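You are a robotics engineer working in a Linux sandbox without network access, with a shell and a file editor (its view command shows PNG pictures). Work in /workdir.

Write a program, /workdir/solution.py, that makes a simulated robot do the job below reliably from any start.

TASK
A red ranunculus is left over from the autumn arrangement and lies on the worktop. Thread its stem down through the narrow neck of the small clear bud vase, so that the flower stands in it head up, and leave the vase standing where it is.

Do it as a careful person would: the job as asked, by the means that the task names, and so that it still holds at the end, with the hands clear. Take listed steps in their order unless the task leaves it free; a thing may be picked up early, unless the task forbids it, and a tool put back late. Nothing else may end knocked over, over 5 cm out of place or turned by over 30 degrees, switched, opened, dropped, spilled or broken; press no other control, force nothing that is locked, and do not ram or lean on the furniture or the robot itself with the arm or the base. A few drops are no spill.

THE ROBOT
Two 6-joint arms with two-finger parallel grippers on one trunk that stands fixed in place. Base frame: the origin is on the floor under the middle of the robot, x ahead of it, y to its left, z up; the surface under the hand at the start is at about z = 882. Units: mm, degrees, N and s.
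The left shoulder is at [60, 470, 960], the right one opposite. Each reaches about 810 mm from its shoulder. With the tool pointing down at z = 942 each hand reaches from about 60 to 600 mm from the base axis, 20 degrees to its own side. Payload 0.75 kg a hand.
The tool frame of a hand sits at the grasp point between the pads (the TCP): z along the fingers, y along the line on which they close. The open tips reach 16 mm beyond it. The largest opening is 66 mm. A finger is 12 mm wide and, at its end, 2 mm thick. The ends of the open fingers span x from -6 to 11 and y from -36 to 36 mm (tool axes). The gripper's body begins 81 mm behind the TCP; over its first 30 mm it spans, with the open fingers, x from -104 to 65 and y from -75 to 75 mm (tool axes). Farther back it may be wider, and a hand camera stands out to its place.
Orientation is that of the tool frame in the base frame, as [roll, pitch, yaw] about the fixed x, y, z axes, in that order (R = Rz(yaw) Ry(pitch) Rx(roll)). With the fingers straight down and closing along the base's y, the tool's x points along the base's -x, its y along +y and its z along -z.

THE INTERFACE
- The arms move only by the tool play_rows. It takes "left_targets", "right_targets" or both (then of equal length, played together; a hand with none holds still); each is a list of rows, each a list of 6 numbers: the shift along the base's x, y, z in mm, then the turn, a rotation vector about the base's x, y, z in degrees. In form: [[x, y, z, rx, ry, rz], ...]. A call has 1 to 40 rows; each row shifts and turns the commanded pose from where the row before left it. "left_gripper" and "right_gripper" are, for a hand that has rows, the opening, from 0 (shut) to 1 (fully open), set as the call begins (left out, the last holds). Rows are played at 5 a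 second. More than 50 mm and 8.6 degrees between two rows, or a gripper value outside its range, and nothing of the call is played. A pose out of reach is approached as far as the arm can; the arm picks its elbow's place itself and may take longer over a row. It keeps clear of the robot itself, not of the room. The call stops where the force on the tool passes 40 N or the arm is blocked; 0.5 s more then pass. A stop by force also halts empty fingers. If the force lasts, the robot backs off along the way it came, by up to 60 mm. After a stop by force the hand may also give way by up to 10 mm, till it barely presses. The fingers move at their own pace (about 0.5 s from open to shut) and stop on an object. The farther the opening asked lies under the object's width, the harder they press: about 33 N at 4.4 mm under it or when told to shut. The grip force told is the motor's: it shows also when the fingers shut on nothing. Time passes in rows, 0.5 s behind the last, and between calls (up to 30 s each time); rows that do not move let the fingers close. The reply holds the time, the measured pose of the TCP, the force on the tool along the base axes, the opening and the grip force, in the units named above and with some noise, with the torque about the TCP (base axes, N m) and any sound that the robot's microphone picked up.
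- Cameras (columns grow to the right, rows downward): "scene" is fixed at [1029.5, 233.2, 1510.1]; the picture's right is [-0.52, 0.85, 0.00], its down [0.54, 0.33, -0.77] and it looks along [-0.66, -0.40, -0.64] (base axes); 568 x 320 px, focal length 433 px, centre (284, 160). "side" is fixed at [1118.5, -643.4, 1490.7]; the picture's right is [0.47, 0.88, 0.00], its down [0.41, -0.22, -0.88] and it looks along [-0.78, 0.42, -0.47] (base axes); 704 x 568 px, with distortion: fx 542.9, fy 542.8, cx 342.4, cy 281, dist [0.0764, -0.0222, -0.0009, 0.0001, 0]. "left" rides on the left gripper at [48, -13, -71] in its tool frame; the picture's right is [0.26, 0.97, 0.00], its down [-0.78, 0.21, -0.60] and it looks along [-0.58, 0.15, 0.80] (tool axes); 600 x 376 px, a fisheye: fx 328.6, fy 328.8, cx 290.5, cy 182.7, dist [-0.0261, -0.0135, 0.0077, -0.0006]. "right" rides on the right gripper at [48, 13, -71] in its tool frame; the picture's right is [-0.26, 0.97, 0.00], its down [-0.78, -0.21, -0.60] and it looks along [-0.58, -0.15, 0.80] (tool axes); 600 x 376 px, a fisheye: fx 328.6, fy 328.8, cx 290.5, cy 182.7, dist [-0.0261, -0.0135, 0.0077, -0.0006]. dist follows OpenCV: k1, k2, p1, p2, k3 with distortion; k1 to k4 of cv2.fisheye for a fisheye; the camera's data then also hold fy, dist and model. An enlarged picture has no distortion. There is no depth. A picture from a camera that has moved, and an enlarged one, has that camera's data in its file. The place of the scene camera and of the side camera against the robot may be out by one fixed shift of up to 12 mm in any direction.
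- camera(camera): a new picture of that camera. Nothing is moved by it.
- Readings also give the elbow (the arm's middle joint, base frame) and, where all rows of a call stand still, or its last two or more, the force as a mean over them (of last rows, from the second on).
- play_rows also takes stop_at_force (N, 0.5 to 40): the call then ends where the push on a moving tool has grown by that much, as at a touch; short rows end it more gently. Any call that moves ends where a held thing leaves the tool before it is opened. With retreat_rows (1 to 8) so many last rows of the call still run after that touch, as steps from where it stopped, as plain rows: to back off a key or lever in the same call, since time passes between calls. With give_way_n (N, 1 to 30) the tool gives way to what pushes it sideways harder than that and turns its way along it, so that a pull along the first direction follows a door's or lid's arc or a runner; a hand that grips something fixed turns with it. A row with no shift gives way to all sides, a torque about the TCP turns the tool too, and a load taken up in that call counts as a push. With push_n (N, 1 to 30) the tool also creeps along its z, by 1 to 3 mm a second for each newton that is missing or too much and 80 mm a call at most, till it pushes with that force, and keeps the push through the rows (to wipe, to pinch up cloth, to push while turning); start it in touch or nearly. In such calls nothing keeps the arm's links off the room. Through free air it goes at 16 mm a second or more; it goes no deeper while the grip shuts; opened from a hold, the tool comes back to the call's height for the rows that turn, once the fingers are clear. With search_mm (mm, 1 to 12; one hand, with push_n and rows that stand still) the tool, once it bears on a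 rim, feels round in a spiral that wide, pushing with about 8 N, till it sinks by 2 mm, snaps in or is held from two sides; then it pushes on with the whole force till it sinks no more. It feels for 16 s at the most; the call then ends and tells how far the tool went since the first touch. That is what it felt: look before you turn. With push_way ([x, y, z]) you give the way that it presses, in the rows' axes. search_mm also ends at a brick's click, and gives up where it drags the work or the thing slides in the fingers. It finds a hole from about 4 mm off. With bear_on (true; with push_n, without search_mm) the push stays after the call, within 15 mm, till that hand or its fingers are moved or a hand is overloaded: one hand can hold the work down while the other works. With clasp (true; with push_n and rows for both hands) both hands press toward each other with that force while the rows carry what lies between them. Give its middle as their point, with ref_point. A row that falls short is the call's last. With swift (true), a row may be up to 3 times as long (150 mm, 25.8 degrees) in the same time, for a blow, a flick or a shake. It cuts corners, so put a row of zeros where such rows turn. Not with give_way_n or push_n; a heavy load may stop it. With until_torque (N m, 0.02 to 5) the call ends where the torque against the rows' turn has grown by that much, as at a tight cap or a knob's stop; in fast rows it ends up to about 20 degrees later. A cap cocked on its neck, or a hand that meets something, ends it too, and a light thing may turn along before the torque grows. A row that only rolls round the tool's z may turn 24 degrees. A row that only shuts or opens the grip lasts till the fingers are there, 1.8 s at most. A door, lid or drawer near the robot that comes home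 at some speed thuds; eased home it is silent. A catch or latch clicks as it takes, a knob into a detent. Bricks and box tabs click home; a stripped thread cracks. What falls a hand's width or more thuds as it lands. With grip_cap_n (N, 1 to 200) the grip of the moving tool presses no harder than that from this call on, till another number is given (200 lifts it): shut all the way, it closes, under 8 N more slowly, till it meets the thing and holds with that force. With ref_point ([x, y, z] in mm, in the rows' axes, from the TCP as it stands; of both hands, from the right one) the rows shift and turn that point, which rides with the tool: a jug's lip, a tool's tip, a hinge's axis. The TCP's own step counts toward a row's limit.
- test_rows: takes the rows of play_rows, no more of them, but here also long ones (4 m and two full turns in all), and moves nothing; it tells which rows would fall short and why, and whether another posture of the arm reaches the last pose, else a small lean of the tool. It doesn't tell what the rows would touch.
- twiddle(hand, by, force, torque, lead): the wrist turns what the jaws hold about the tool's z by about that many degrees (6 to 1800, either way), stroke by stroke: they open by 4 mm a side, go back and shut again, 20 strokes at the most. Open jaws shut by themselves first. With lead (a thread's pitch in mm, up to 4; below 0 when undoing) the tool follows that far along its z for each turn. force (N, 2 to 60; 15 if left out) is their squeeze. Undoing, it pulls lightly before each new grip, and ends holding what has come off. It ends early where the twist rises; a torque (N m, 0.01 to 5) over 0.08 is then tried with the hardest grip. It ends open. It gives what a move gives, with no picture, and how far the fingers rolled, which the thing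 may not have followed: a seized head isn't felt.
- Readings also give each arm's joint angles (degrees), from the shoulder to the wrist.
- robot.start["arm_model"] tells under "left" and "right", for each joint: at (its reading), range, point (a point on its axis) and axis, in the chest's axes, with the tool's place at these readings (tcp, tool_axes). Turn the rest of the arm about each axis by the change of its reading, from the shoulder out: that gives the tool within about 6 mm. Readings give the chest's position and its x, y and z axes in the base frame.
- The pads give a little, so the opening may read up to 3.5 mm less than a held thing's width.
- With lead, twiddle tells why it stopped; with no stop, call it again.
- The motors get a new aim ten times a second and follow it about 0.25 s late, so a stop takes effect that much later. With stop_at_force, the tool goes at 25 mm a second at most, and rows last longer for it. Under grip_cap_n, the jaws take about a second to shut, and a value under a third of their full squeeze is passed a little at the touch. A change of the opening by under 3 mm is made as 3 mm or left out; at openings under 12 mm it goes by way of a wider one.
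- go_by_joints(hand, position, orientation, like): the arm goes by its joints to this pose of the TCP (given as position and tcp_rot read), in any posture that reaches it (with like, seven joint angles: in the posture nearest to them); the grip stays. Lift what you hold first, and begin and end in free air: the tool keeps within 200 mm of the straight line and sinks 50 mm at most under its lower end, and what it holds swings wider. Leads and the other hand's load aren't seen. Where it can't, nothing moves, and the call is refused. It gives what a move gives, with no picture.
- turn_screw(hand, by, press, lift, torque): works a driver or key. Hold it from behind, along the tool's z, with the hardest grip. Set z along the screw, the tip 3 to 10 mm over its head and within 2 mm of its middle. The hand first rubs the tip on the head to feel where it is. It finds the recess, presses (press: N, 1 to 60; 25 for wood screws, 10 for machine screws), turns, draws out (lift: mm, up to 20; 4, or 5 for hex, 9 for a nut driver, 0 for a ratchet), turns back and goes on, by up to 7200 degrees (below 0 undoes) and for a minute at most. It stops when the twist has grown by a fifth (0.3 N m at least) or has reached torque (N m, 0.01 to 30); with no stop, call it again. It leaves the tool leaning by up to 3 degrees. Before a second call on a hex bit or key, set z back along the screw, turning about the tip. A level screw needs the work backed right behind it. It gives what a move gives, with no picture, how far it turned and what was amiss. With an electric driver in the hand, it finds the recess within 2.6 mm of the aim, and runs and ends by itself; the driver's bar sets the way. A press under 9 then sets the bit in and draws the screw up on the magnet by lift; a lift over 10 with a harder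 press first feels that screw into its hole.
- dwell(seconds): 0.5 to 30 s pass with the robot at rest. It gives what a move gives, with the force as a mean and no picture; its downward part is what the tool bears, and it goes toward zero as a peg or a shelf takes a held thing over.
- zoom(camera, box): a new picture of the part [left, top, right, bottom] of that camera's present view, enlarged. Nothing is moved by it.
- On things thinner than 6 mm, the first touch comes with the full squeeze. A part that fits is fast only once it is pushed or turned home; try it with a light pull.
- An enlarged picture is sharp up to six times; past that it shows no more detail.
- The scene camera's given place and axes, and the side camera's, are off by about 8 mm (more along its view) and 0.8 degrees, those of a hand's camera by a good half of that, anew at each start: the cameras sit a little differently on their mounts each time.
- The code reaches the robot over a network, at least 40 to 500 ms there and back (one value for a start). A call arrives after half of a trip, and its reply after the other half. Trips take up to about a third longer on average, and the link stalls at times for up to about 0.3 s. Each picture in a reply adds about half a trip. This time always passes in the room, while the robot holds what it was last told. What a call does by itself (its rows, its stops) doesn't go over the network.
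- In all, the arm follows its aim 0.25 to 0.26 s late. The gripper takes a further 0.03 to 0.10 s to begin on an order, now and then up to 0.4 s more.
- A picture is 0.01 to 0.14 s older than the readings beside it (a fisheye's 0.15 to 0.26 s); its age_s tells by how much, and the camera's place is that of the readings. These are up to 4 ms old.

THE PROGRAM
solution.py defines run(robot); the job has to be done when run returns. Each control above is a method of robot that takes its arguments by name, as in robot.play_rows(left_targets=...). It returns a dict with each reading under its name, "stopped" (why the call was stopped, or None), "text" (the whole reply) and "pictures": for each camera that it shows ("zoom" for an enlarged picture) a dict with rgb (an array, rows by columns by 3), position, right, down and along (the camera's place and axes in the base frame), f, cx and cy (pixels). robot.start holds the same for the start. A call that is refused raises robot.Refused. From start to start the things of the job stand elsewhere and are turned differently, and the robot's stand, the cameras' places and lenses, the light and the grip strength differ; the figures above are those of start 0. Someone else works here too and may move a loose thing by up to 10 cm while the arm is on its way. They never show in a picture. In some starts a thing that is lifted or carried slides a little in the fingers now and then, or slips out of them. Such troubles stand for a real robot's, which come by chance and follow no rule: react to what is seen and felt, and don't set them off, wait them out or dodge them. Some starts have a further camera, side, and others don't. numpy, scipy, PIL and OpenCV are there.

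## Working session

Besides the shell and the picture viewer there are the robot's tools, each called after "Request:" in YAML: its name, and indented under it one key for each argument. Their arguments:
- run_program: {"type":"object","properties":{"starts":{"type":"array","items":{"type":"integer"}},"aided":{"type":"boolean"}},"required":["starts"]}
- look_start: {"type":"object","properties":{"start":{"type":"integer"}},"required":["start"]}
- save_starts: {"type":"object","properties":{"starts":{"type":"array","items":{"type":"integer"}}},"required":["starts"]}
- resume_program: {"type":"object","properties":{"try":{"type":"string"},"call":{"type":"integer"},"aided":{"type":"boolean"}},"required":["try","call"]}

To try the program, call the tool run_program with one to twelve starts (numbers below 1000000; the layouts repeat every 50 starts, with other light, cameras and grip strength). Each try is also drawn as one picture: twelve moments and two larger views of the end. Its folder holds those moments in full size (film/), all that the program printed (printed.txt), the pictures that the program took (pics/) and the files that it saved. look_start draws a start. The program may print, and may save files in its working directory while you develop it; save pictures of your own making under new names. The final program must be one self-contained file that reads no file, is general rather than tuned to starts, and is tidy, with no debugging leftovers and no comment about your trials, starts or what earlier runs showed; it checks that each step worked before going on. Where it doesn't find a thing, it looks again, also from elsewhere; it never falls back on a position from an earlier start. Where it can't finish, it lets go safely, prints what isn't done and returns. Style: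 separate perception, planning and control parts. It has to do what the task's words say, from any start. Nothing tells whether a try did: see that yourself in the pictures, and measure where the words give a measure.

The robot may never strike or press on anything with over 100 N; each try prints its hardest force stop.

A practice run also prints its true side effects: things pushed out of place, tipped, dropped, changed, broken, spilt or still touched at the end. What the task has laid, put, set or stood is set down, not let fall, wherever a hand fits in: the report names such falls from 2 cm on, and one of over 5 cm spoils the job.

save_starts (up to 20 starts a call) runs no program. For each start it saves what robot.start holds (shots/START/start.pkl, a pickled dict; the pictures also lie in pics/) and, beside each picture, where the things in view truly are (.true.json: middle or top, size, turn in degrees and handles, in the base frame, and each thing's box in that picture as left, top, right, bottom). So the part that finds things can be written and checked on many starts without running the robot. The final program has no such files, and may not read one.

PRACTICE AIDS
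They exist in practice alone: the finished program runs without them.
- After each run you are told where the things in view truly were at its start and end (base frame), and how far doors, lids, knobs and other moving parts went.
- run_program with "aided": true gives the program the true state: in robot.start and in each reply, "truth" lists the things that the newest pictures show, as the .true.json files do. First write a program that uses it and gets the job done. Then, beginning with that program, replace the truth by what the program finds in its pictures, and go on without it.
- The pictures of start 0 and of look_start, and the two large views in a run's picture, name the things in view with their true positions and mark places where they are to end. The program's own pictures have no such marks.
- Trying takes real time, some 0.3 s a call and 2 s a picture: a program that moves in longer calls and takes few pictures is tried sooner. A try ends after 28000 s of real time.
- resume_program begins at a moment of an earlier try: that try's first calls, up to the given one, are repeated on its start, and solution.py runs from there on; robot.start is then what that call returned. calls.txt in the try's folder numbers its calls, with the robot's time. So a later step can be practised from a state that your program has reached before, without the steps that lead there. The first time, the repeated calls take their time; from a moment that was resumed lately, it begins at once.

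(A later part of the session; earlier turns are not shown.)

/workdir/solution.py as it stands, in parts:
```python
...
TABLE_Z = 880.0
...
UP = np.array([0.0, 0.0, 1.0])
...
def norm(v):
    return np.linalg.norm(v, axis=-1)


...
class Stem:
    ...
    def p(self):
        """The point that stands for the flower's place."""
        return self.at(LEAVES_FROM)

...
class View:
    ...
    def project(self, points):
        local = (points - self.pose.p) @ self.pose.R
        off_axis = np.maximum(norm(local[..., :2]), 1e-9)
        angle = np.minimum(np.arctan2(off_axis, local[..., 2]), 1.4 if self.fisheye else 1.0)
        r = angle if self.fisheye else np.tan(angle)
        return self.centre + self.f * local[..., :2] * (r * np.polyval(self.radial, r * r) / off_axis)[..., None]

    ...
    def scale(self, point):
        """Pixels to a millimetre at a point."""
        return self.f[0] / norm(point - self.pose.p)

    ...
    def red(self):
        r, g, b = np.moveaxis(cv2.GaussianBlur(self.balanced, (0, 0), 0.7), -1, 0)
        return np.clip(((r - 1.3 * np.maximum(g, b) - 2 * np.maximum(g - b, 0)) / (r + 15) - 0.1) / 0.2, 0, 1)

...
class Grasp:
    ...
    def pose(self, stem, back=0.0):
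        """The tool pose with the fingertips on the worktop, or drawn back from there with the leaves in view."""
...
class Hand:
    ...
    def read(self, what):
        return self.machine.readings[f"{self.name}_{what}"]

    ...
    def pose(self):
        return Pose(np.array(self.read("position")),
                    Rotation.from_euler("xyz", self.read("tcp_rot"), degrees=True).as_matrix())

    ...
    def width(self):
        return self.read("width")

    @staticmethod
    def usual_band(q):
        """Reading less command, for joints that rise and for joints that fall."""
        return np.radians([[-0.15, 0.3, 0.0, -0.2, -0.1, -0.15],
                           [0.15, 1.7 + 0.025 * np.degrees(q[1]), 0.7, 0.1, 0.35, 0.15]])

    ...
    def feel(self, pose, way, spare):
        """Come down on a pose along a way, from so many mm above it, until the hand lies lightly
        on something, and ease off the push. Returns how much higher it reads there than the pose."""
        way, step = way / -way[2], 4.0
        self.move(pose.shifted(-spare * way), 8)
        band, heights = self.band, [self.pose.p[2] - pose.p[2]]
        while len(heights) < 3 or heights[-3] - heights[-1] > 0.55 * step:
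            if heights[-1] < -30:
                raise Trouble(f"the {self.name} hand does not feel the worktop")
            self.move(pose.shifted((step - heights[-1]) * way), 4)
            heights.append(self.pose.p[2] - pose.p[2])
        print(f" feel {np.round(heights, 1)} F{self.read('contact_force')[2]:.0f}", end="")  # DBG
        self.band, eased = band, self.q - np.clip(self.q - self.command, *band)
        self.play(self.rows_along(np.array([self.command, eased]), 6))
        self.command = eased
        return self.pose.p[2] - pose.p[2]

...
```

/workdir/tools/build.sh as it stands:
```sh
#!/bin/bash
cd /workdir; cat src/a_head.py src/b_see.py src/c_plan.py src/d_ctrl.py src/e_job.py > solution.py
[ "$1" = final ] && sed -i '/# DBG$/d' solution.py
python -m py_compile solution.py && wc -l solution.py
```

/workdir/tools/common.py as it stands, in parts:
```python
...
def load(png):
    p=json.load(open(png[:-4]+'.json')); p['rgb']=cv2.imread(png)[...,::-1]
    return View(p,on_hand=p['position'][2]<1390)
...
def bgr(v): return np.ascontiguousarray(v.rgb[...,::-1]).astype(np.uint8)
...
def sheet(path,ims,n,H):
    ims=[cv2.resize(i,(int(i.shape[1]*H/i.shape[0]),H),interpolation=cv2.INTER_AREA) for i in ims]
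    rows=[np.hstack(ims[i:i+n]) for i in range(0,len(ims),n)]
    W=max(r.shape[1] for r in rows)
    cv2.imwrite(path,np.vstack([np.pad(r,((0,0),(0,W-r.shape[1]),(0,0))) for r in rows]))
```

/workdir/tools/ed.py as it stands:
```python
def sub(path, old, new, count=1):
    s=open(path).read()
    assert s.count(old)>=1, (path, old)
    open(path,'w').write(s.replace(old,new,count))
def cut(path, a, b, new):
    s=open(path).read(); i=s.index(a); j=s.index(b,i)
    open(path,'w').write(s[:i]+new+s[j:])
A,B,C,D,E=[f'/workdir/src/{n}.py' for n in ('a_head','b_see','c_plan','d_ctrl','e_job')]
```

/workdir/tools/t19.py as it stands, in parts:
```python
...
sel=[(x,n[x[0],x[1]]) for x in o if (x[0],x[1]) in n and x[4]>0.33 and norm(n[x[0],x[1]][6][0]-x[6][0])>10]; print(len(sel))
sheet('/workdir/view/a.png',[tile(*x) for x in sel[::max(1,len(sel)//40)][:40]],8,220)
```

```bash
cd /workdir; cut -c1-330 runs/042_start606/log.txt | sed -n 1,32p; grep -n -i "stop" runs/042_start606/calls.txt; sed -n 62,90p runs/042_start606/calls.txt | tr '\n' ';'; ls runs/042_start606/pics | grep "left.png" | tr '\n' ' '
```

```text
plan FAULT bad_hold
 scene F0.58 V0.59[340 169] C0.41[474 352]
 side F0.90 V0.71[350 169] C0.55[482 352]
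plan left 18 0 None
 scene F0.59 V0.57[340 169] C0.40[474 352]
  under 0.79 [12.   3.9] [ 2.4 14.1] 18/0 m35  under 0.88 [ 2.5 -1.8] [ 2.4 15.6] 18/0 m31 feel [14.3 10.8  8.8  5.5 -1.4 -1.5 -1.5] F6  under 0.81 [ 3.5 -2.5] [ 2.4 15.6] along -3.3 across -0.1 sag -1.5
 pads 280 width 2.8 V0.57[340 169] C0.40[474 352]
  threading [98. 87. 70. 61. 57.] [20. 20. 20. 20. 20.]
 pads 251 width 2.8 V0.58[340 169] C0.41[474 352]
  scene 0.67 0.58 82  side 0.78 0.89 82 miss 0.2 spread 0.61 | shift [-0. -1.] depth -28 off 5.0 hold 101
  threading [76. 84. 72. 63. 59.] [28. 28. 28. 28. 28.]
  scene 0.67 0.58 83  side 0.80 0.89 78 miss 0.3 spread 0.61 | shift [-1.  1.] depth -10 off 0.1 hold 99
  threading [90. 88. 71. 63. 59.] [22. 22. 22. 22. 22.]

*** fault bad_hold
Starting over: forced.
 pads 241 width 2.8 feel [13.4 10.5  7.5  3.8  0.1  0.3  0.2] F11 scene F0.57 V0.58[340 169] C0.41[474 352]
plan left 18 0 None
 scene F0.54 V0.56[340 169] C0.40[474 352]
  under 0.83 [1.  0.4] [ 2.4 14.9] 18/0 m27  under 0.89 [1.4 0.2] [ 2.4 14.5] 18/0 m26Starting over: the left arm did not get there: stopped in row 3 (left hand): the force on the tool passed its limit at 40 N (the readings are from after the stop); the commanded pose is now the measured one.
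 scene F0.57 V0.58[340 169] C0.41[472 352]
plan left 18 0 None
 scene F0.56 V0.57[340 169] C0.40[474 352]
  under 0.84 [-2.9 -0.3] [ 2.4 14.1] 18/0 m30  under 0.82 [ 2.8 -0.8] [ 2.4 14.9] 18/0 m26 feel [16.1 11.1  6.1  3.5 -1.1 -1.7 -1.7] F17  under 0.81 [ 2.8 -1.5] [ 2.4 16.7] along -2.4 across 1.2 sag -1.3
 pads 328 width 1.2 V0.58[340 169] C0.40[474 352]
  threading [98. 88. 71. 64. 59.] [20. 20. 20. 20. 20.]
 pads 294 width 1.2 V0.58[340 169] C0.41[474 352]
  scene 0.68 0.65 81  side 0.79 0.89 81 miss 0.1 spread 0.61 | shift [1. 1.] depth -27 off 6.8 hold 102
  threading [91. 90. 73. 64. 59.] [22. 22. 22. 22. 22.]
  scene 0.69 0.60 80  side 0.80 0.88 80 miss 0.1 spread 0.61 | shift [-0. -0.] depth -12 off 0.8 hold 100
  threading [91. 87. 71. 62. 58.] [22. 22. 22. 22. 22.]
  scene 0.66 0.51 74  side 0.77 0.77 78 miss 0.1 spread 0.61 | shift [ 0. -1.] depth 17 off 0.8 hold 99
62 122.2 s play_rows;63 123.3 s play_rows;64 124.7 s play_rows;65 125.8 s play_rows;66 127.3 s play_rows;67 128.7 s play_rows;68 129.9 s play_rows;69 131.2 s play_rows;70 132.2 s go_by_joints;71 134.9 s play_rows;72 141.1 s play_rows;73 141.3 s zoom;74 144.3 s play_rows;75 149.8 s play_rows;76 150.1 s zoom;77 151.6 s camera;78 155.2 s play_rows;79 155.4 s camera;80 158.0 s play_rows;81 160.1 s play_rows;82 161.7 s play_rows;83 163.6 s play_rows;84 164.9 s play_rows;85 166.3 s play_rows;86 167.8 s play_rows;87 169.2 s play_rows;88 170.5 s play_rows;89 170.8 s camera;90 173.9 s play_rows;000_left.png 013_left.png 015_left.png 028_left.png 032_left.png 037_left.png 047_left.png 073_left.png 075_left.png 097_left.png 100_left.png 111_left.png 115_left.png 120_left.png 
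```

```bash
cd /workdir; cat runs/0[34]*/log.txt | grep -o "feel \[[^]]*\] F[-0-9]*" > /tmp/f.txt; grep -o "F[-0-9]*$" /tmp/f.txt | tr -d F | sort -n | uniq -c | awk '{printf "%s:%s ",$2,$1}'; echo; awk -F'F' '$2>=22' /tmp/f.txt | tr -s ' ' | head -20; grep -l "passed its limit" runs/0[34]*/log.txt; sed -n 56,62p runs/042_start606/calls.txt | tr '\n' ';'; cat runs/042_start606/pics/075_left.json | cut -c1-60
```

```text
-1:2 0:1 1:1 2:2 3:9 4:11 5:11 6:6 7:10 8:9 9:7 10:7 11:6 12:15 13:9 14:9 15:7 16:15 17:7 18:5 19:2 20:1 
runs/042_start606/log.txt
56 110.6 s zoom;57 112.1 s camera;58 115.7 s play_rows;59 115.9 s camera;60 118.5 s play_rows;61 120.6 s play_rows;62 122.2 s play_rows;{"position": [386.8, 62.3, 1008.9], "right": [0.5081, 0.8595
```

```bash
cd /workdir; python - <<'EOF'
import sys; sys.path.insert(0,'tools')
from ed import *
sub(D,'''        band, heights = self.band, [self.pose.p[2] - pose.p[2]]
        while len(heights) < 3 or heights[-3] - heights[-1] > 0.55 * step:
''','''        band, heights, firm = self.band, [self.pose.p[2] - pose.p[2]], max(self.push, 7) + 18
        while self.push < firm and (len(heights) < 3 or heights[-3] - heights[-1] > 0.55 * step):
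''')
sub(D,'''        return self.read("width")
''','''        return self.read("width")

    @property
    def push(self):
        """The upward force on the tool, with the joints' friction in it."""
        return self.read("contact_force")[2]
''')
EOF
tools/build.sh final; python tools/unused.py; grep -n "print(\|DBG\|NO_SIDE\|open(\|truth\|FAULT" solution.py; grep -n "#" solution.py | grep -v "# ====\|# -----" | cut -c1-150; md5sum solution.py
```

```text
1922 solution.py
max line 120 over120 0
1897:                print(f"Could not get the hands clear: {trouble}.")
1912:                print(f"Starting over: {trouble}.")
1916:        print("The flower stands in the vase." if stands else "Not done: the flower is not seen standing in the vase.")
23:WORKTOP_X, WORKTOP_Y = (220.0, 760.0), (-400.0, 520.0)      # the part in front of the arms
25:STEM_LENGTH = 167.0                 # from the cut end to the sepals
27:LEAVES_FROM = 116.0                 # where the leaves spread from the stem
28:RESTING_DEPTH = 125.0               # how much stem is in the vase once the leaves lie in its mouth
30:HEAD_MIDDLE = 13.0                  # beyond the sepals
31:SEPAL_HEIGHT = 20.5                 # over the worktop, where the flower lies on its petals
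47:# Geometry
183:# Perception
414:CADDY_RINGS = np.array([[201.0, 93, 107, 40], [188, 93, 109, 36], [0, 76, 86, 36]])     # z, half sides, corner
482:TINGE = 0.38                        # of green, that the edges of cream plastic and of glass may have too
624:    slide = ends[ends < ends[0] + 6].mean()             # a partly hidden stem only ever seems shorter
644:CLEAR = 0.3                         # a match under this is worth a second look
653:        self.searched = False               # until then, tall things may stand anywhere
654:        self.filled = False                 # whether the flower may be standing in the vase
702:# Planning
706:HOLD_AT = 97.0                      # on the bare stem, just under the leaves
707:LEAST_HOLD = 70.0                   # held lower, the flower would have too far to sink
709:RIM_GAP = 22.0                      # between the held point of the stem and the rim
711:ENOUGH = 30.0                       # a margin beyond which more is no better
712:DOUBT = 12.0                        # a shortfall that may vanish once a hand's own camera has looked
731:        self.limits[4, 0] = np.radians(10)      # one wrist posture only, and off its singularity
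749:        span = np.clip(norm(d), 60, longest - 3)            # a straight arm misjudges forces
800:    filled: bool = False                # the flower stands in the vase
1160:# Control
1236:            command = self.q                # where a stop leaves the command
1468:        self.fixes = {}                     # per camera that has found the vase: its place from there, its turn
1469:        self.views = []                     # the latest views that show the vase
1558:# The job
1574:        self.sag = 0.0                      # how much higher the hand reads than it is
1706:        if self.inside and sunk < 25:       # the glass bends the sight of the cut end by nearly that much
1799:    REPEATS = 6                             # of one and the same trouble; halfway there, the chart is made anew
1806:        self.threading = None               # while a hand has the flower
1807:        self.last_holder = None             # once the stem may have been left in the neck
0a18bed28aaac60d4d8a368c89e04303  solution.py
```

Request:
run_program:
  starts: [706,703,734,735,737,739]

```text
start 706: the program ran to its end; ended at 116 s after 66 calls; force stops 0; side effects: none; picture: runs/043_start706/film.png
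truly, at the start (base frame, mm): ranunculus middle [460.0, 19.0, 893.0], turned 115.0 degrees; bud vase top [353.0, 168.0, 892.0], turned 95.0 degrees; food waste caddy handle middle [386.0, 350.0, 1033.0], turned to -94.0 degrees (shut -94.0, open 94.0); food waste caddy lid middle [481.0, 350.0, 1075.0], turned to -0.0 degrees (shut 0.0, open 108.0); bud vase middle [353.0, 168.0, 955.0], turned 95.0 degrees; food waste caddy middle [480.0, 350.0, 974.0], turned 90.0 degrees
truly, at the end (base frame, mm): ranunculus middle [348.0, 163.0, 998.0], turned -46.0 degrees; bud vase top [353.0, 168.0, 892.0], turned 95.0 degrees; food waste caddy handle middle [386.0, 350.0, 1033.0], turned to -94.0 degrees (shut -94.0, open 94.0); food waste caddy lid middle [481.0, 350.0, 1075.0], turned to -0.0 degrees (shut 0.0, open 108.0); food waste caddy middle [480.0, 350.0, 974.0], turned 90.0 degrees; bud vase middle [353.0, 168.0, 955.0], turned 95.0 degrees
truly, parts that move: food waste caddy handle turns from -94 (shut) to 94 (open) degrees: -94 at the start, -94 to -94 on the way, -94 at the end; food waste caddy lid turns from 0 (shut) to 108 (open) degrees: -0 at the start, -0 to -0 on the way, -0 at the end; leaf mist bottle trigger turns from 0 (shut) to 20 (open) degrees: -0 at the start, -0 to -0 on the way, -0 at the end
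The flower stands in the vase.

start 703: the program ran to its end; ended at 251 s after 148 calls; force stops 0; side effects: none; picture: runs/043_start703/film.png
truly, at the start (base frame, mm): ranunculus middle [510.0, -81.0, 893.0], turned 115.0 degrees; bud vase top [626.0, 68.0, 892.0], turned 168.0 degrees; food waste caddy handle middle [436.0, 250.0, 1033.0], turned to -94.0 degrees (shut -94.0, open 94.0); food waste caddy lid middle [531.0, 250.0, 1075.0], turned to -0.0 degrees (shut 0.0, open 108.0); food waste caddy middle [530.0, 250.0, 974.0], turned 90.0 degrees; bud vase middle [626.0, 68.0, 955.0], turned 168.0 degrees
truly, at the end (base frame, mm): ranunculus middle [619.0, 64.0, 999.0], turned -66.0 degrees; bud vase top [626.0, 68.0, 892.0], turned 168.0 degrees; food waste caddy handle middle [436.0, 250.0, 1033.0], turned to -94.0 degrees (shut -94.0, open 94.0); food waste caddy lid middle [531.0, 250.0, 1075.0], turned to -0.0 degrees (shut 0.0, open 108.0); food waste caddy middle [530.0, 250.0, 974.0], turned 90.0 degrees
truly, parts that move: food waste caddy handle turns from -94 (shut) to 94 (open) degrees: -94 at the start, -94 to -94 on the way, -94 at the end; food waste caddy lid turns from 0 (shut) to 108 (open) degrees: -0 at the start, -0 to -0 on the way, -0 at the end; leaf mist bottle trigger turns from 0 (shut) to 20 (open) degrees: -0 at the start, -0 to -0 on the way, -0 at the end
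The flower stands in the vase.

start 734: the program ran to its end; ended at 107 s after 61 calls; force stops 0; side effects: none; picture: runs/043_start734/film.png
truly, at the start (base frame, mm): ranunculus middle [460.0, -31.0, 893.0], turned 115.0 degrees; bud vase top [559.0, 117.0, 892.0], turned 159.0 degrees; food waste caddy handle middle [386.0, 300.0, 1033.0], turned to -94.0 degrees (shut -94.0, open 94.0); food waste caddy lid middle [481.0, 300.0, 1075.0], turned to -0.0 degrees (shut 0.0, open 108.0); food waste caddy middle [480.0, 300.0, 974.0], turned 90.0 degrees; bud vase middle [559.0, 117.0, 955.0], turned 159.0 degrees
truly, at the end (base frame, mm): ranunculus middle [550.0, 118.0, 998.0], turned -82.0 degrees; bud vase top [557.0, 118.0, 892.0], turned 161.0 degrees; food waste caddy handle middle [386.0, 300.0, 1033.0], turned to -94.0 degrees (shut -94.0, open 94.0); food waste caddy lid middle [481.0, 300.0, 1075.0], turned to -0.0 degrees (shut 0.0, open 108.0); food waste caddy middle [480.0, 300.0, 974.0], turned 90.0 degrees
truly, parts that move: food waste caddy handle turns from -94 (shut) to 94 (open) degrees: -94 at the start, -94 to -94 on the way, -94 at the end; food waste caddy lid turns from 0 (shut) to 108 (open) degrees: -0 at the start, -0 to -0 on the way, -0 at the end; leaf mist bottle trigger turns from 0 (shut) to 20 (open) degrees: -0 at the start, -0 to -0 on the way, -0 at the end
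The flower stands in the vase.

start 735: the program ran to its end; ended at 86 s after 56 calls; force stops 0; side effects: none; picture: runs/043_start735/film.png
truly, at the start (base frame, mm): ranunculus middle [460.0, 19.0, 893.0], turned 115.0 degrees; bud vase top [499.0, 154.0, 892.0], turned -97.0 degrees; food waste caddy handle middle [386.0, 350.0, 1033.0], turned to -94.0 degrees (shut -94.0, open 94.0); food waste caddy lid middle [481.0, 350.0, 1075.0], turned to -0.0 degrees (shut 0.0, open 108.0); bud vase middle [499.0, 154.0, 955.0], turned -97.0 degrees; food waste caddy middle [480.0, 350.0, 974.0], turned 90.0 degrees
truly, at the end (base frame, mm): ranunculus middle [503.0, 148.0, 998.0], turned 32.0 degrees; bud vase top [499.0, 154.0, 892.0], turned -97.0 degrees; food waste caddy handle middle [386.0, 350.0, 1033.0], turned to -94.0 degrees (shut -94.0, open 94.0); food waste caddy lid middle [481.0, 350.0, 1075.0], turned to -0.0 degrees (shut 0.0, open 108.0); food waste caddy middle [480.0, 350.0, 974.0], turned 90.0 degrees
truly, parts that move: food waste caddy handle turns from -94 (shut) to 94 (open) degrees: -94 at the start, -94 to -94 on the way, -94 at the end; food waste caddy lid turns from 0 (shut) to 108 (open) degrees: -0 at the start, -0 to -0 on the way, -0 at the end; leaf mist bottle trigger turns from 0 (shut) to 20 (open) degrees: -0 at the start, -0 to -0 on the way, -0 at the end
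The flower stands in the vase.

start 737: the program ran to its end; ended at 154 s after 82 calls; force stops 0; side effects: none; picture: runs/043_start737/film.png
truly, at the start (base frame, mm): ranunculus middle [460.0, -31.0, 893.0], turned 115.0 degrees; bud vase top [374.0, 121.0, 892.0], turned 177.0 degrees; food waste caddy handle middle [386.0, 300.0, 1033.0], turned to -94.0 degrees (shut -94.0, open 94.0); food waste caddy lid middle [481.0, 300.0, 1075.0], turned to -0.0 degrees (shut 0.0, open 108.0); food waste caddy middle [480.0, 300.0, 974.0], turned 90.0 degrees; bud vase middle [374.0, 121.0, 955.0], turned 177.0 degrees
truly, at the end (base frame, mm): ranunculus middle [377.0, 115.0, 998.0], turned 31.0 degrees; bud vase top [374.0, 121.0, 892.0], turned 176.0 degrees; food waste caddy handle middle [386.0, 300.0, 1033.0], turned to -94.0 degrees (shut -94.0, open 94.0); food waste caddy lid middle [481.0, 300.0, 1075.0], turned to -0.0 degrees (shut 0.0, open 108.0); food waste caddy middle [480.0, 300.0, 974.0], turned 90.0 degrees
truly, parts that move: food waste caddy handle turns from -94 (shut) to 94 (open) degrees: -94 at the start, -94 to -94 on the way, -94 at the end; food waste caddy lid turns from 0 (shut) to 108 (open) degrees: -0 at the start, -0 to -0 on the way, -0 at the end; leaf mist bottle trigger turns from 0 (shut) to 20 (open) degrees: -0 at the start, -0 to -0 on the way, -0 at the end
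The flower stands in the vase.

start 739: the program ran to its end; ended at 108 s after 73 calls; force stops 0; side effects: none; picture: runs/043_start739/film.png
truly, at the start (base frame, mm): ranunculus middle [460.0, -31.0, 893.0], turned 115.0 degrees; bud vase top [534.0, 126.0, 892.0], turned 30.0 degrees; food waste caddy handle middle [386.0, 300.0, 1033.0], turned to -94.0 degrees (shut -94.0, open 94.0); food waste caddy lid middle [481.0, 300.0, 1075.0], turned to -0.0 degrees (shut 0.0, open 108.0); food waste caddy middle [480.0, 300.0, 974.0], turned 90.0 degrees; bud vase middle [534.0, 126.0, 955.0], turned 30.0 degrees
truly, at the end (base frame, mm): ranunculus middle [528.0, 121.0, 998.0], turned -40.0 degrees; bud vase top [534.0, 126.0, 892.0], turned 30.0 degrees; food waste caddy handle middle [386.0, 300.0, 1033.0], turned to -94.0 degrees (shut -94.0, open 94.0); food waste caddy lid middle [481.0, 300.0, 1075.0], turned to -0.0 degrees (shut 0.0, open 108.0); food waste caddy middle [480.0, 300.0, 974.0], turned 90.0 degrees
truly, parts that move: food waste caddy handle turns from -94 (shut) to 94 (open) degrees: -94 at the start, -94 to -94 on the way, -94 at the end; food waste caddy lid turns from 0 (shut) to 108 (open) degrees: -0 at the start, -0 to -0 on the way, -0 at the end; leaf mist bottle trigger turns from 0 (shut) to 20 (open) degrees: -0 at the start, -0 to -0 on the way, -0 at the end
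The flower stands in the vase.
```

Request:
run_program:
  starts: [40,41,42,43,44,45,46,47,48,49]

```text
start 40: the program ran to its end; ended at 110 s after 66 calls; force stops 0; side effects: none; picture: runs/044_start40/film.png
truly, at the start (base frame, mm): ranunculus middle [460.0, -31.0, 893.0], turned 115.0 degrees; bud vase top [482.0, 130.0, 892.0], turned 98.0 degrees; food waste caddy handle middle [386.0, 300.0, 1033.0], turned to -94.0 degrees (shut -94.0, open 94.0); food waste caddy lid middle [481.0, 300.0, 1075.0], turned to -0.0 degrees (shut 0.0, open 108.0); food waste caddy middle [480.0, 300.0, 974.0], turned 90.0 degrees; bud vase middle [482.0, 130.0, 955.0], turned 98.0 degrees
truly, at the end (base frame, mm): ranunculus middle [483.0, 123.0, 998.0], turned 11.0 degrees; bud vase top [482.0, 130.0, 892.0], turned 98.0 degrees; food waste caddy handle middle [386.0, 300.0, 1033.0], turned to -94.0 degrees (shut -94.0, open 94.0); food waste caddy lid middle [481.0, 300.0, 1075.0], turned to -0.0 degrees (shut 0.0, open 108.0); food waste caddy middle [480.0, 300.0, 974.0], turned 90.0 degrees
truly, parts that move: food waste caddy handle turns from -94 (shut) to 94 (open) degrees: -94 at the start, -94 to -94 on the way, -94 at the end; food waste caddy lid turns from 0 (shut) to 108 (open) degrees: -0 at the start, -0 to -0 on the way, -0 at the end; leaf mist bottle trigger turns from 0 (shut) to 20 (open) degrees: -0 at the start, -0 to -0 on the way, -0 at the end
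The flower stands in the vase.

start 41: the program ran to its end; ended at 101 s after 60 calls; force stops 0; side effects: none; picture: runs/044_start41/film.png
truly, at the start (base frame, mm): ranunculus middle [460.0, -31.0, 893.0], turned 115.0 degrees; bud vase top [543.0, 131.0, 892.0], turned -38.0 degrees; food waste caddy handle middle [386.0, 300.0, 1033.0], turned to -94.0 degrees (shut -94.0, open 94.0); food waste caddy lid middle [481.0, 300.0, 1075.0], turned to -0.0 degrees (shut 0.0, open 108.0); food waste caddy middle [480.0, 300.0, 974.0], turned 90.0 degrees; bud vase middle [543.0, 131.0, 955.0], turned -38.0 degrees
truly, at the end (base frame, mm): ranunculus middle [544.0, 123.0, 998.0], turned -5.0 degrees; bud vase top [543.0, 131.0, 892.0], turned -38.0 degrees; food waste caddy handle middle [386.0, 300.0, 1033.0], turned to -94.0 degrees (shut -94.0, open 94.0); food waste caddy lid middle [481.0, 300.0, 1075.0], turned to -0.0 degrees (shut 0.0, open 108.0); food waste caddy middle [480.0, 300.0, 974.0], turned 90.0 degrees
truly, parts that move: food waste caddy handle turns from -94 (shut) to 94 (open) degrees: -94 at the start, -94 to -94 on the way, -94 at the end; food waste caddy lid turns from 0 (shut) to 108 (open) degrees: -0 at the start, -0 to -0 on the way, -0 at the end; leaf mist bottle trigger turns from 0 (shut) to 20 (open) degrees: -0 at the start, -0 to -0 on the way, -0 at the end
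The flower stands in the vase.

start 42: the program ran to its end; ended at 102 s after 74 calls; force stops 0; side effects: none; picture: runs/044_start42/film.png
truly, at the start (base frame, mm): ranunculus middle [510.0, -81.0, 893.0], turned 115.0 degrees; bud vase top [507.0, 63.0, 892.0], turned -103.0 degrees; food waste caddy handle middle [436.0, 250.0, 1033.0], turned to -94.0 degrees (shut -94.0, open 94.0); food waste caddy lid middle [531.0, 250.0, 1075.0], turned to -0.0 degrees (shut 0.0, open 108.0); bud vase middle [507.0, 63.0, 955.0], turned -103.0 degrees; food waste caddy middle [530.0, 250.0, 974.0], turned 90.0 degrees
truly, at the end (base frame, mm): ranunculus middle [514.0, 59.0, 999.0], turned 44.0 degrees; bud vase top [507.0, 63.0, 892.0], turned -103.0 degrees; food waste caddy handle middle [436.0, 250.0, 1033.0], turned to -94.0 degrees (shut -94.0, open 94.0); food waste caddy lid middle [531.0, 250.0, 1075.0], turned to -0.0 degrees (shut 0.0, open 108.0); food waste caddy middle [530.0, 250.0, 974.0], turned 90.0 degrees
truly, parts that move: food waste caddy handle turns from -94 (shut) to 94 (open) degrees: -94 at the start, -94 to -94 on the way, -94 at the end; food waste caddy lid turns from 0 (shut) to 108 (open) degrees: -0 at the start, -0 to -0 on the way, -0 at the end; leaf mist bottle trigger turns from 0 (shut) to 20 (open) degrees: -0 at the start, -0 to -0 on the way, -0 at the end
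The flower stands in the vase.

start 43: the program ran to its end; ended at 123 s after 92 calls; force stops 0; side effects: none; picture: runs/044_start43/film.png
truly, at the start (base frame, mm): ranunculus middle [510.0, 19.0, 893.0], turned 115.0 degrees; bud vase top [444.0, 166.0, 892.0], turned -84.0 degrees; food waste caddy handle middle [436.0, 350.0, 1033.0], turned to -94.0 degrees (shut -94.0, open 94.0); bud vase middle [444.0, 166.0, 955.0], turned -84.0 degrees; food waste caddy lid middle [531.0, 350.0, 1075.0], turned to -0.0 degrees (shut 0.0, open 108.0); food waste caddy middle [530.0, 350.0, 974.0], turned 90.0 degrees
truly, at the end (base frame, mm): ranunculus middle [449.0, 161.0, 998.0], turned 49.0 degrees; bud vase top [444.0, 166.0, 892.0], turned -84.0 degrees; food waste caddy handle middle [436.0, 350.0, 1033.0], turned to -94.0 degrees (shut -94.0, open 94.0); food waste caddy lid middle [531.0, 350.0, 1075.0], turned to -0.0 degrees (shut 0.0, open 108.0); food waste caddy middle [530.0, 350.0, 974.0], turned 90.0 degrees
truly, parts that move: food waste caddy handle turns from -94 (shut) to 94 (open) degrees: -94 at the start, -94 to -94 on the way, -94 at the end; food waste caddy lid turns from 0 (shut) to 108 (open) degrees: -0 at the start, -0 to -0 on the way, -0 at the end; leaf mist bottle trigger turns from 0 (shut) to 20 (open) degrees: -0 at the start, -0 to -0 on the way, -0 at the end
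The flower stands in the vase.

start 44: the program ran to its end; ended at 126 s after 82 calls; force stops 0; side effects: none; picture: runs/044_start44/film.png
truly, at the start (base frame, mm): ranunculus middle [460.0, 19.0, 893.0], turned 115.0 degrees; bud vase top [374.0, 155.0, 892.0], turned 91.0 degrees; food waste caddy handle middle [386.0, 350.0, 1033.0], turned to -94.0 degrees (shut -94.0, open 94.0); bud vase middle [374.0, 155.0, 955.0], turned 91.0 degrees; food waste caddy lid middle [481.0, 350.0, 1075.0], turned to -0.0 degrees (shut 0.0, open 108.0); food waste caddy middle [480.0, 350.0, 974.0], turned 90.0 degrees
truly, at the end (base frame, mm): ranunculus middle [366.0, 152.0, 998.0], turned -87.0 degrees; bud vase top [374.0, 155.0, 892.0], turned 91.0 degrees; food waste caddy handle middle [386.0, 350.0, 1033.0], turned to -94.0 degrees (shut -94.0, open 94.0); food waste caddy lid middle [481.0, 350.0, 1075.0], turned to -0.0 degrees (shut 0.0, open 108.0); food waste caddy middle [480.0, 350.0, 974.0], turned 90.0 degrees
truly, parts that move: food waste caddy handle turns from -94 (shut) to 94 (open) degrees: -94 at the start, -94 to -94 on the way, -94 at the end; food waste caddy lid turns from 0 (shut) to 108 (open) degrees: -0 at the start, -0 to -0 on the way, -0 at the end
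The flower stands in the vase.

start 45: the program ran to its end; ended at 123 s after 71 calls; force stops 0; side effects: none; picture: runs/044_start45/film.png
truly, at the start (base frame, mm): ranunculus middle [460.0, -31.0, 893.0], turned 115.0 degrees; bud vase top [532.0, 117.0, 892.0], turned 155.0 degrees; food waste caddy handle middle [386.0, 300.0, 1033.0], turned to -94.0 degrees (shut -94.0, open 94.0); food waste caddy lid middle [481.0, 300.0, 1075.0], turned to -0.0 degrees (shut 0.0, open 108.0); food waste caddy middle [480.0, 300.0, 974.0], turned 90.0 degrees; bud vase middle [532.0, 117.0, 955.0], turned 155.0 degrees
truly, at the end (base frame, mm): ranunculus middle [537.0, 111.0, 998.0], turned 40.0 degrees; bud vase top [532.0, 117.0, 892.0], turned 155.0 degrees; food waste caddy handle middle [386.0, 300.0, 1033.0], turned to -94.0 degrees (shut -94.0, open 94.0); food waste caddy lid middle [481.0, 300.0, 1075.0], turned to -0.0 degrees (shut 0.0, open 108.0); food waste caddy middle [480.0, 300.0, 974.0], turned 90.0 degrees
truly, parts that move: food waste caddy handle turns from -94 (shut) to 94 (open) degrees: -94 at the start, -94 to -94 on the way, -94 at the end; food waste caddy lid turns from 0 (shut) to 108 (open) degrees: -0 at the start, -0 to -0 on the way, -0 at the end; leaf mist bottle trigger turns from 0 (shut) to 20 (open) degrees: -0 at the start, -0 to -0 on the way, -0 at the end
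The flower stands in the vase.

start 46: the program ran to its end; ended at 114 s after 64 calls; force stops 0; side effects: none; picture: runs/044_start46/film.png
truly, at the start (base frame, mm): ranunculus middle [460.0, -31.0, 893.0], turned 115.0 degrees; bud vase top [432.0, 118.0, 892.0], turned 150.0 degrees; food waste caddy handle middle [386.0, 300.0, 1033.0], turned to -94.0 degrees (shut -94.0, open 94.0); bud vase middle [432.0, 118.0, 955.0], turned 150.0 degrees; food waste caddy lid middle [481.0, 300.0, 1075.0], turned to -0.0 degrees (shut 0.0, open 108.0); food waste caddy middle [480.0, 300.0, 974.0], turned 90.0 degrees
truly, at the end (base frame, mm): ranunculus middle [438.0, 112.0, 999.0], turned 42.0 degrees; bud vase top [432.0, 118.0, 892.0], turned 150.0 degrees; food waste caddy handle middle [386.0, 300.0, 1033.0], turned to -94.0 degrees (shut -94.0, open 94.0); food waste caddy lid middle [481.0, 300.0, 1075.0], turned to -0.0 degrees (shut 0.0, open 108.0); food waste caddy middle [480.0, 300.0, 974.0], turned 90.0 degrees
truly, parts that move: food waste caddy handle turns from -94 (shut) to 94 (open) degrees: -94 at the start, -94 to -94 on the way, -94 at the end; food waste caddy lid turns from 0 (shut) to 108 (open) degrees: -0 at the start, -0 to -0 on the way, -0 at the end; leaf mist bottle trigger turns from 0 (shut) to 20 (open) degrees: -0 at the start, -0 to -0 on the way, -0 at the end
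The flower stands in the vase.

start 47: the program ran to its end; ended at 103 s after 65 calls; force stops 0; side effects: none; picture: runs/044_start47/film.png
truly, at the start (base frame, mm): ranunculus middle [460.0, -31.0, 893.0], turned 115.0 degrees; bud vase top [365.0, 131.0, 892.0], turned 16.0 degrees; food waste caddy handle middle [386.0, 300.0, 1033.0], turned to -94.0 degrees (shut -94.0, open 94.0); bud vase middle [365.0, 131.0, 955.0], turned 16.0 degrees; food waste caddy lid middle [481.0, 300.0, 1075.0], turned to -0.0 degrees (shut 0.0, open 108.0); food waste caddy middle [480.0, 300.0, 974.0], turned 90.0 degrees
truly, at the end (base frame, mm): ranunculus middle [376.0, 128.0, 1005.0], turned 65.0 degrees; bud vase top [367.0, 132.0, 892.0], turned 10.0 degrees; food waste caddy handle middle [386.0, 300.0, 1033.0], turned to -94.0 degrees (shut -94.0, open 94.0); food waste caddy lid middle [481.0, 300.0, 1075.0], turned to -0.0 degrees (shut 0.0, open 108.0); food waste caddy middle [480.0, 300.0, 974.0], turned 90.0 degrees
truly, parts that move: food waste caddy handle turns from -94 (shut) to 94 (open) degrees: -94 at the start, -94 to -94 on the way, -94 at the end; food waste caddy lid turns from 0 (shut) to 108 (open) degrees: -0 at the start, -0 to -0 on the way, -0 at the end
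The flower stands in the vase.

start 48: the program ran to its end; ended at 145 s after 99 calls; force stops 0; side effects: none; picture: runs/044_start48/film.png
truly, at the start (base frame, mm): ranunculus middle [460.0, -31.0, 893.0], turned 115.0 degrees; bud vase top [546.0, 131.0, 892.0], turned -90.0 degrees; food waste caddy handle middle [386.0, 300.0, 1033.0], turned to -94.0 degrees (shut -94.0, open 94.0); food waste caddy lid middle [481.0, 300.0, 1075.0], turned to -0.0 degrees (shut 0.0, open 108.0); food waste caddy middle [480.0, 300.0, 974.0], turned 90.0 degrees; bud vase middle [546.0, 131.0, 955.0], turned -90.0 degrees
truly, at the end (base frame, mm): ranunculus middle [542.0, 125.0, 998.0], turned -29.0 degrees; bud vase top [546.0, 131.0, 892.0], turned -90.0 degrees; food waste caddy handle middle [386.0, 300.0, 1033.0], turned to -94.0 degrees (shut -94.0, open 94.0); food waste caddy lid middle [481.0, 300.0, 1075.0], turned to -0.0 degrees (shut 0.0, open 108.0); food waste caddy middle [480.0, 300.0, 974.0], turned 90.0 degrees
truly, parts that move: food waste caddy handle turns from -94 (shut) to 94 (open) degrees: -94 at the start, -94 to -94 on the way, -94 at the end; food waste caddy lid turns from 0 (shut) to 108 (open) degrees: -0 at the start, -0 to -0 on the way, -0 at the end; leaf mist bottle trigger turns from 0 (shut) to 20 (open) degrees: -0 at the start, -0 to -0 on the way, -0 at the end
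Starting over: the fingers do not come down round the bare stem.
The flower stands in the vase.

start 49: the program ran to its end; ended at 132 s after 86 calls; force stops 0; side effects: none; picture: runs/044_start49/film.png
truly, at the start (base frame, mm): ranunculus middle [510.0, 19.0, 893.0], turned 115.0 degrees; bud vase top [505.0, 176.0, 892.0], turned 171.0 degrees; food waste caddy handle middle [436.0, 350.0, 1033.0], turned to -94.0 degrees (shut -94.0, open 94.0); food waste caddy lid middle [531.0, 350.0, 1075.0], turned to -0.0 degrees (shut 0.0, open 108.0); food waste caddy middle [530.0, 350.0, 974.0], turned 90.0 degrees; bud vase middle [505.0, 176.0, 955.0], turned 171.0 degrees
truly, at the end (base frame, mm): ranunculus middle [509.0, 170.0, 999.0], turned 31.0 degrees; bud vase top [505.0, 176.0, 892.0], turned 171.0 degrees; food waste caddy handle middle [436.0, 350.0, 1033.0], turned to -94.0 degrees (shut -94.0, open 94.0); food waste caddy lid middle [531.0, 350.0, 1075.0], turned to -0.0 degrees (shut 0.0, open 108.0); food waste caddy middle [530.0, 350.0, 974.0], turned 90.0 degrees
truly, parts that move: food waste caddy handle turns from -94 (shut) to 94 (open) degrees: -94 at the start, -94 to -94 on the way, -94 at the end; food waste caddy lid turns from 0 (shut) to 108 (open) degrees: -0 at the start, -0 to -0 on the way, -0 at the end; leaf mist bottle trigger turns from 0 (shut) to 20 (open) degrees: -0 at the start, -0 to -0 on the way, -0 at the end
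The flower stands in the vase.
```

```bash
cd /workdir/tools; cat > t20.py <<'EOF'
from common import *
V={40:(482,130),41:(543,131),42:(507,63),43:(444,166),44:(374,155),45:(532,117),46:(432,118),47:(367,132),48:(546,131),49:(505,176)}
ims=[]
for s,xy in V.items():
    fs=sorted(glob.glob(f'/workdir/runs/044_start{s}/pics/*_zoom.png'))[-2:]
    best=None
    for f in fs:
        v=load(f); foot=np.r_[xy,TABLE_Z]; px=v.project(foot+np.outer([0,240],UP))
        q=norm(px[0]-px[1])/v.scale(foot)/240+0.3*v.red.sum()/v.scale(foot)**2/1500
        if best is None or q>best[0]: best=(q,v,px)
    _,v,px=best; c=px.mean(0); d=(px[0]-px[1]); L=norm(d)*1.5; d=d/norm(d); k=420/L
    A=k*np.array([[d[1],-d[0]],[d[0],d[1]]]); M=np.c_[A,np.array([130,210])-A@c]
    t=cv2.warpAffine(bgr(v),M,(260,420)); cv2.putText(t,str(s),(4,22),0,0.8,(0,200,255),2); ims.append(t)
sheet('/workdir/view/a.png',ims,5,420)
EOF
python t20.py; cd ..; md5sum solution.py; cmp solution.py runs/044_start47/solution.py && echo same
```

```text
0a18bed28aaac60d4d8a368c89e04303  solution.py
same
```

View /workdir/view/a.png

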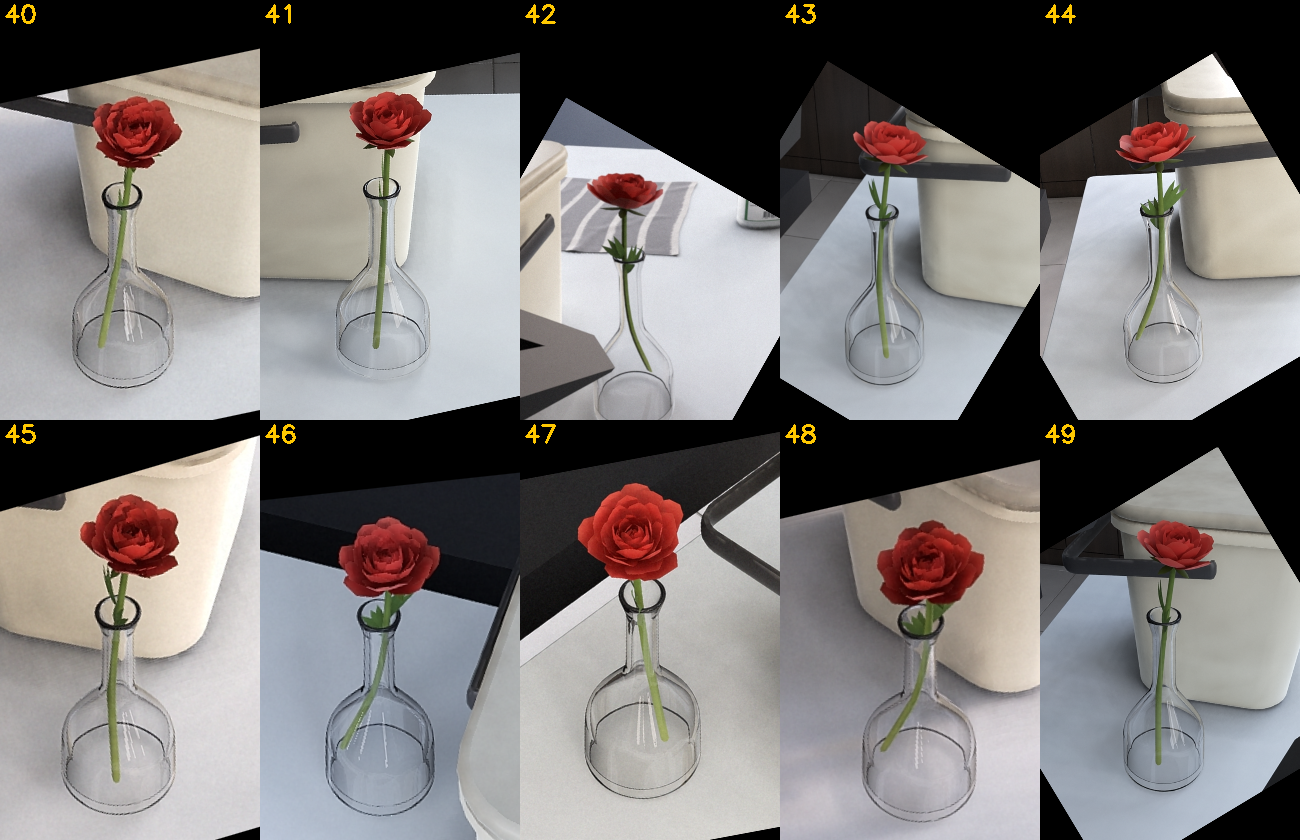

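View /workdir/runs/044_start47/film.png

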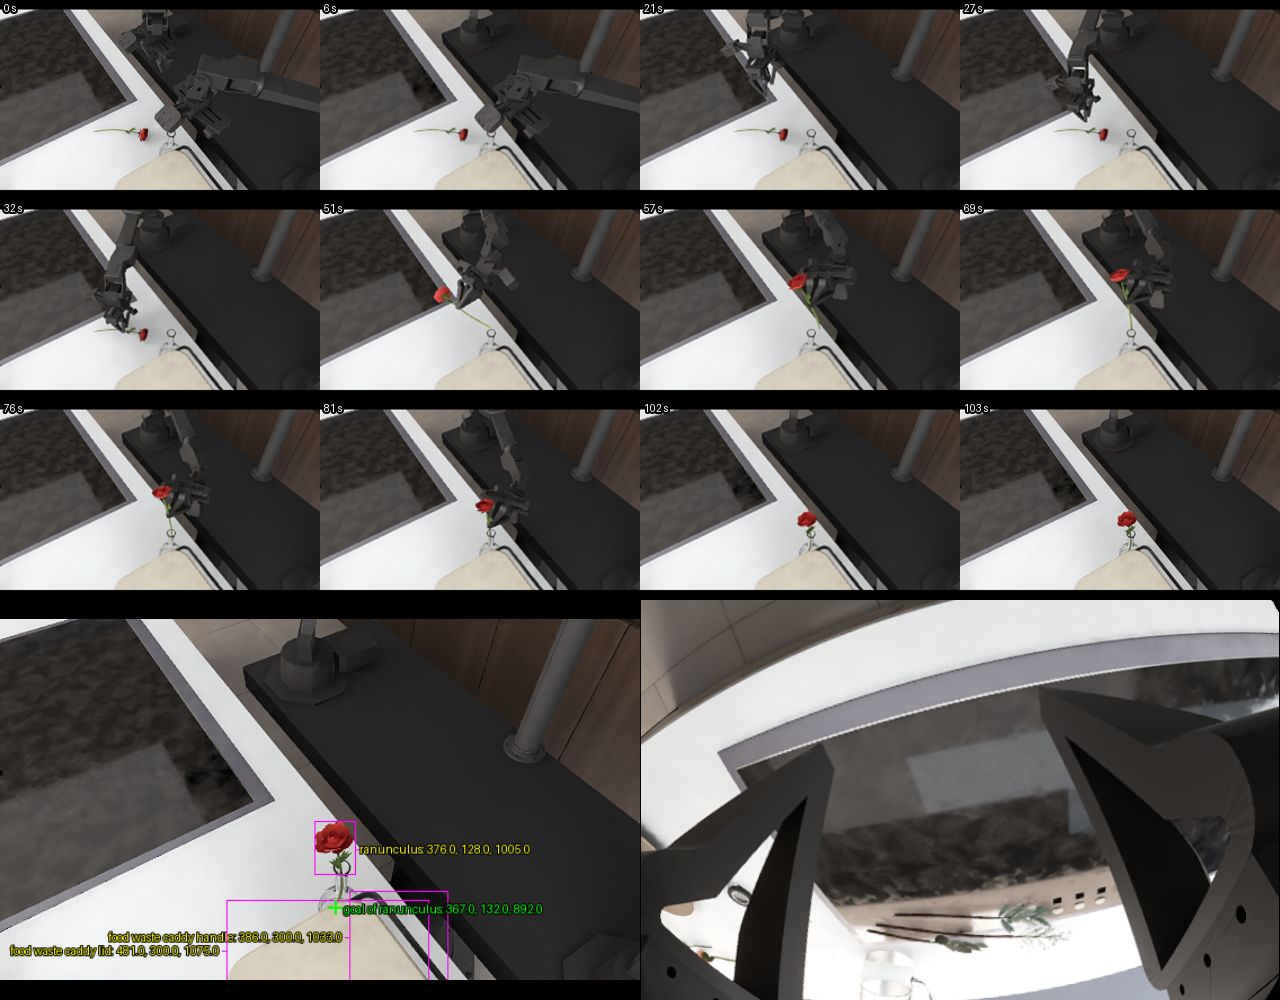

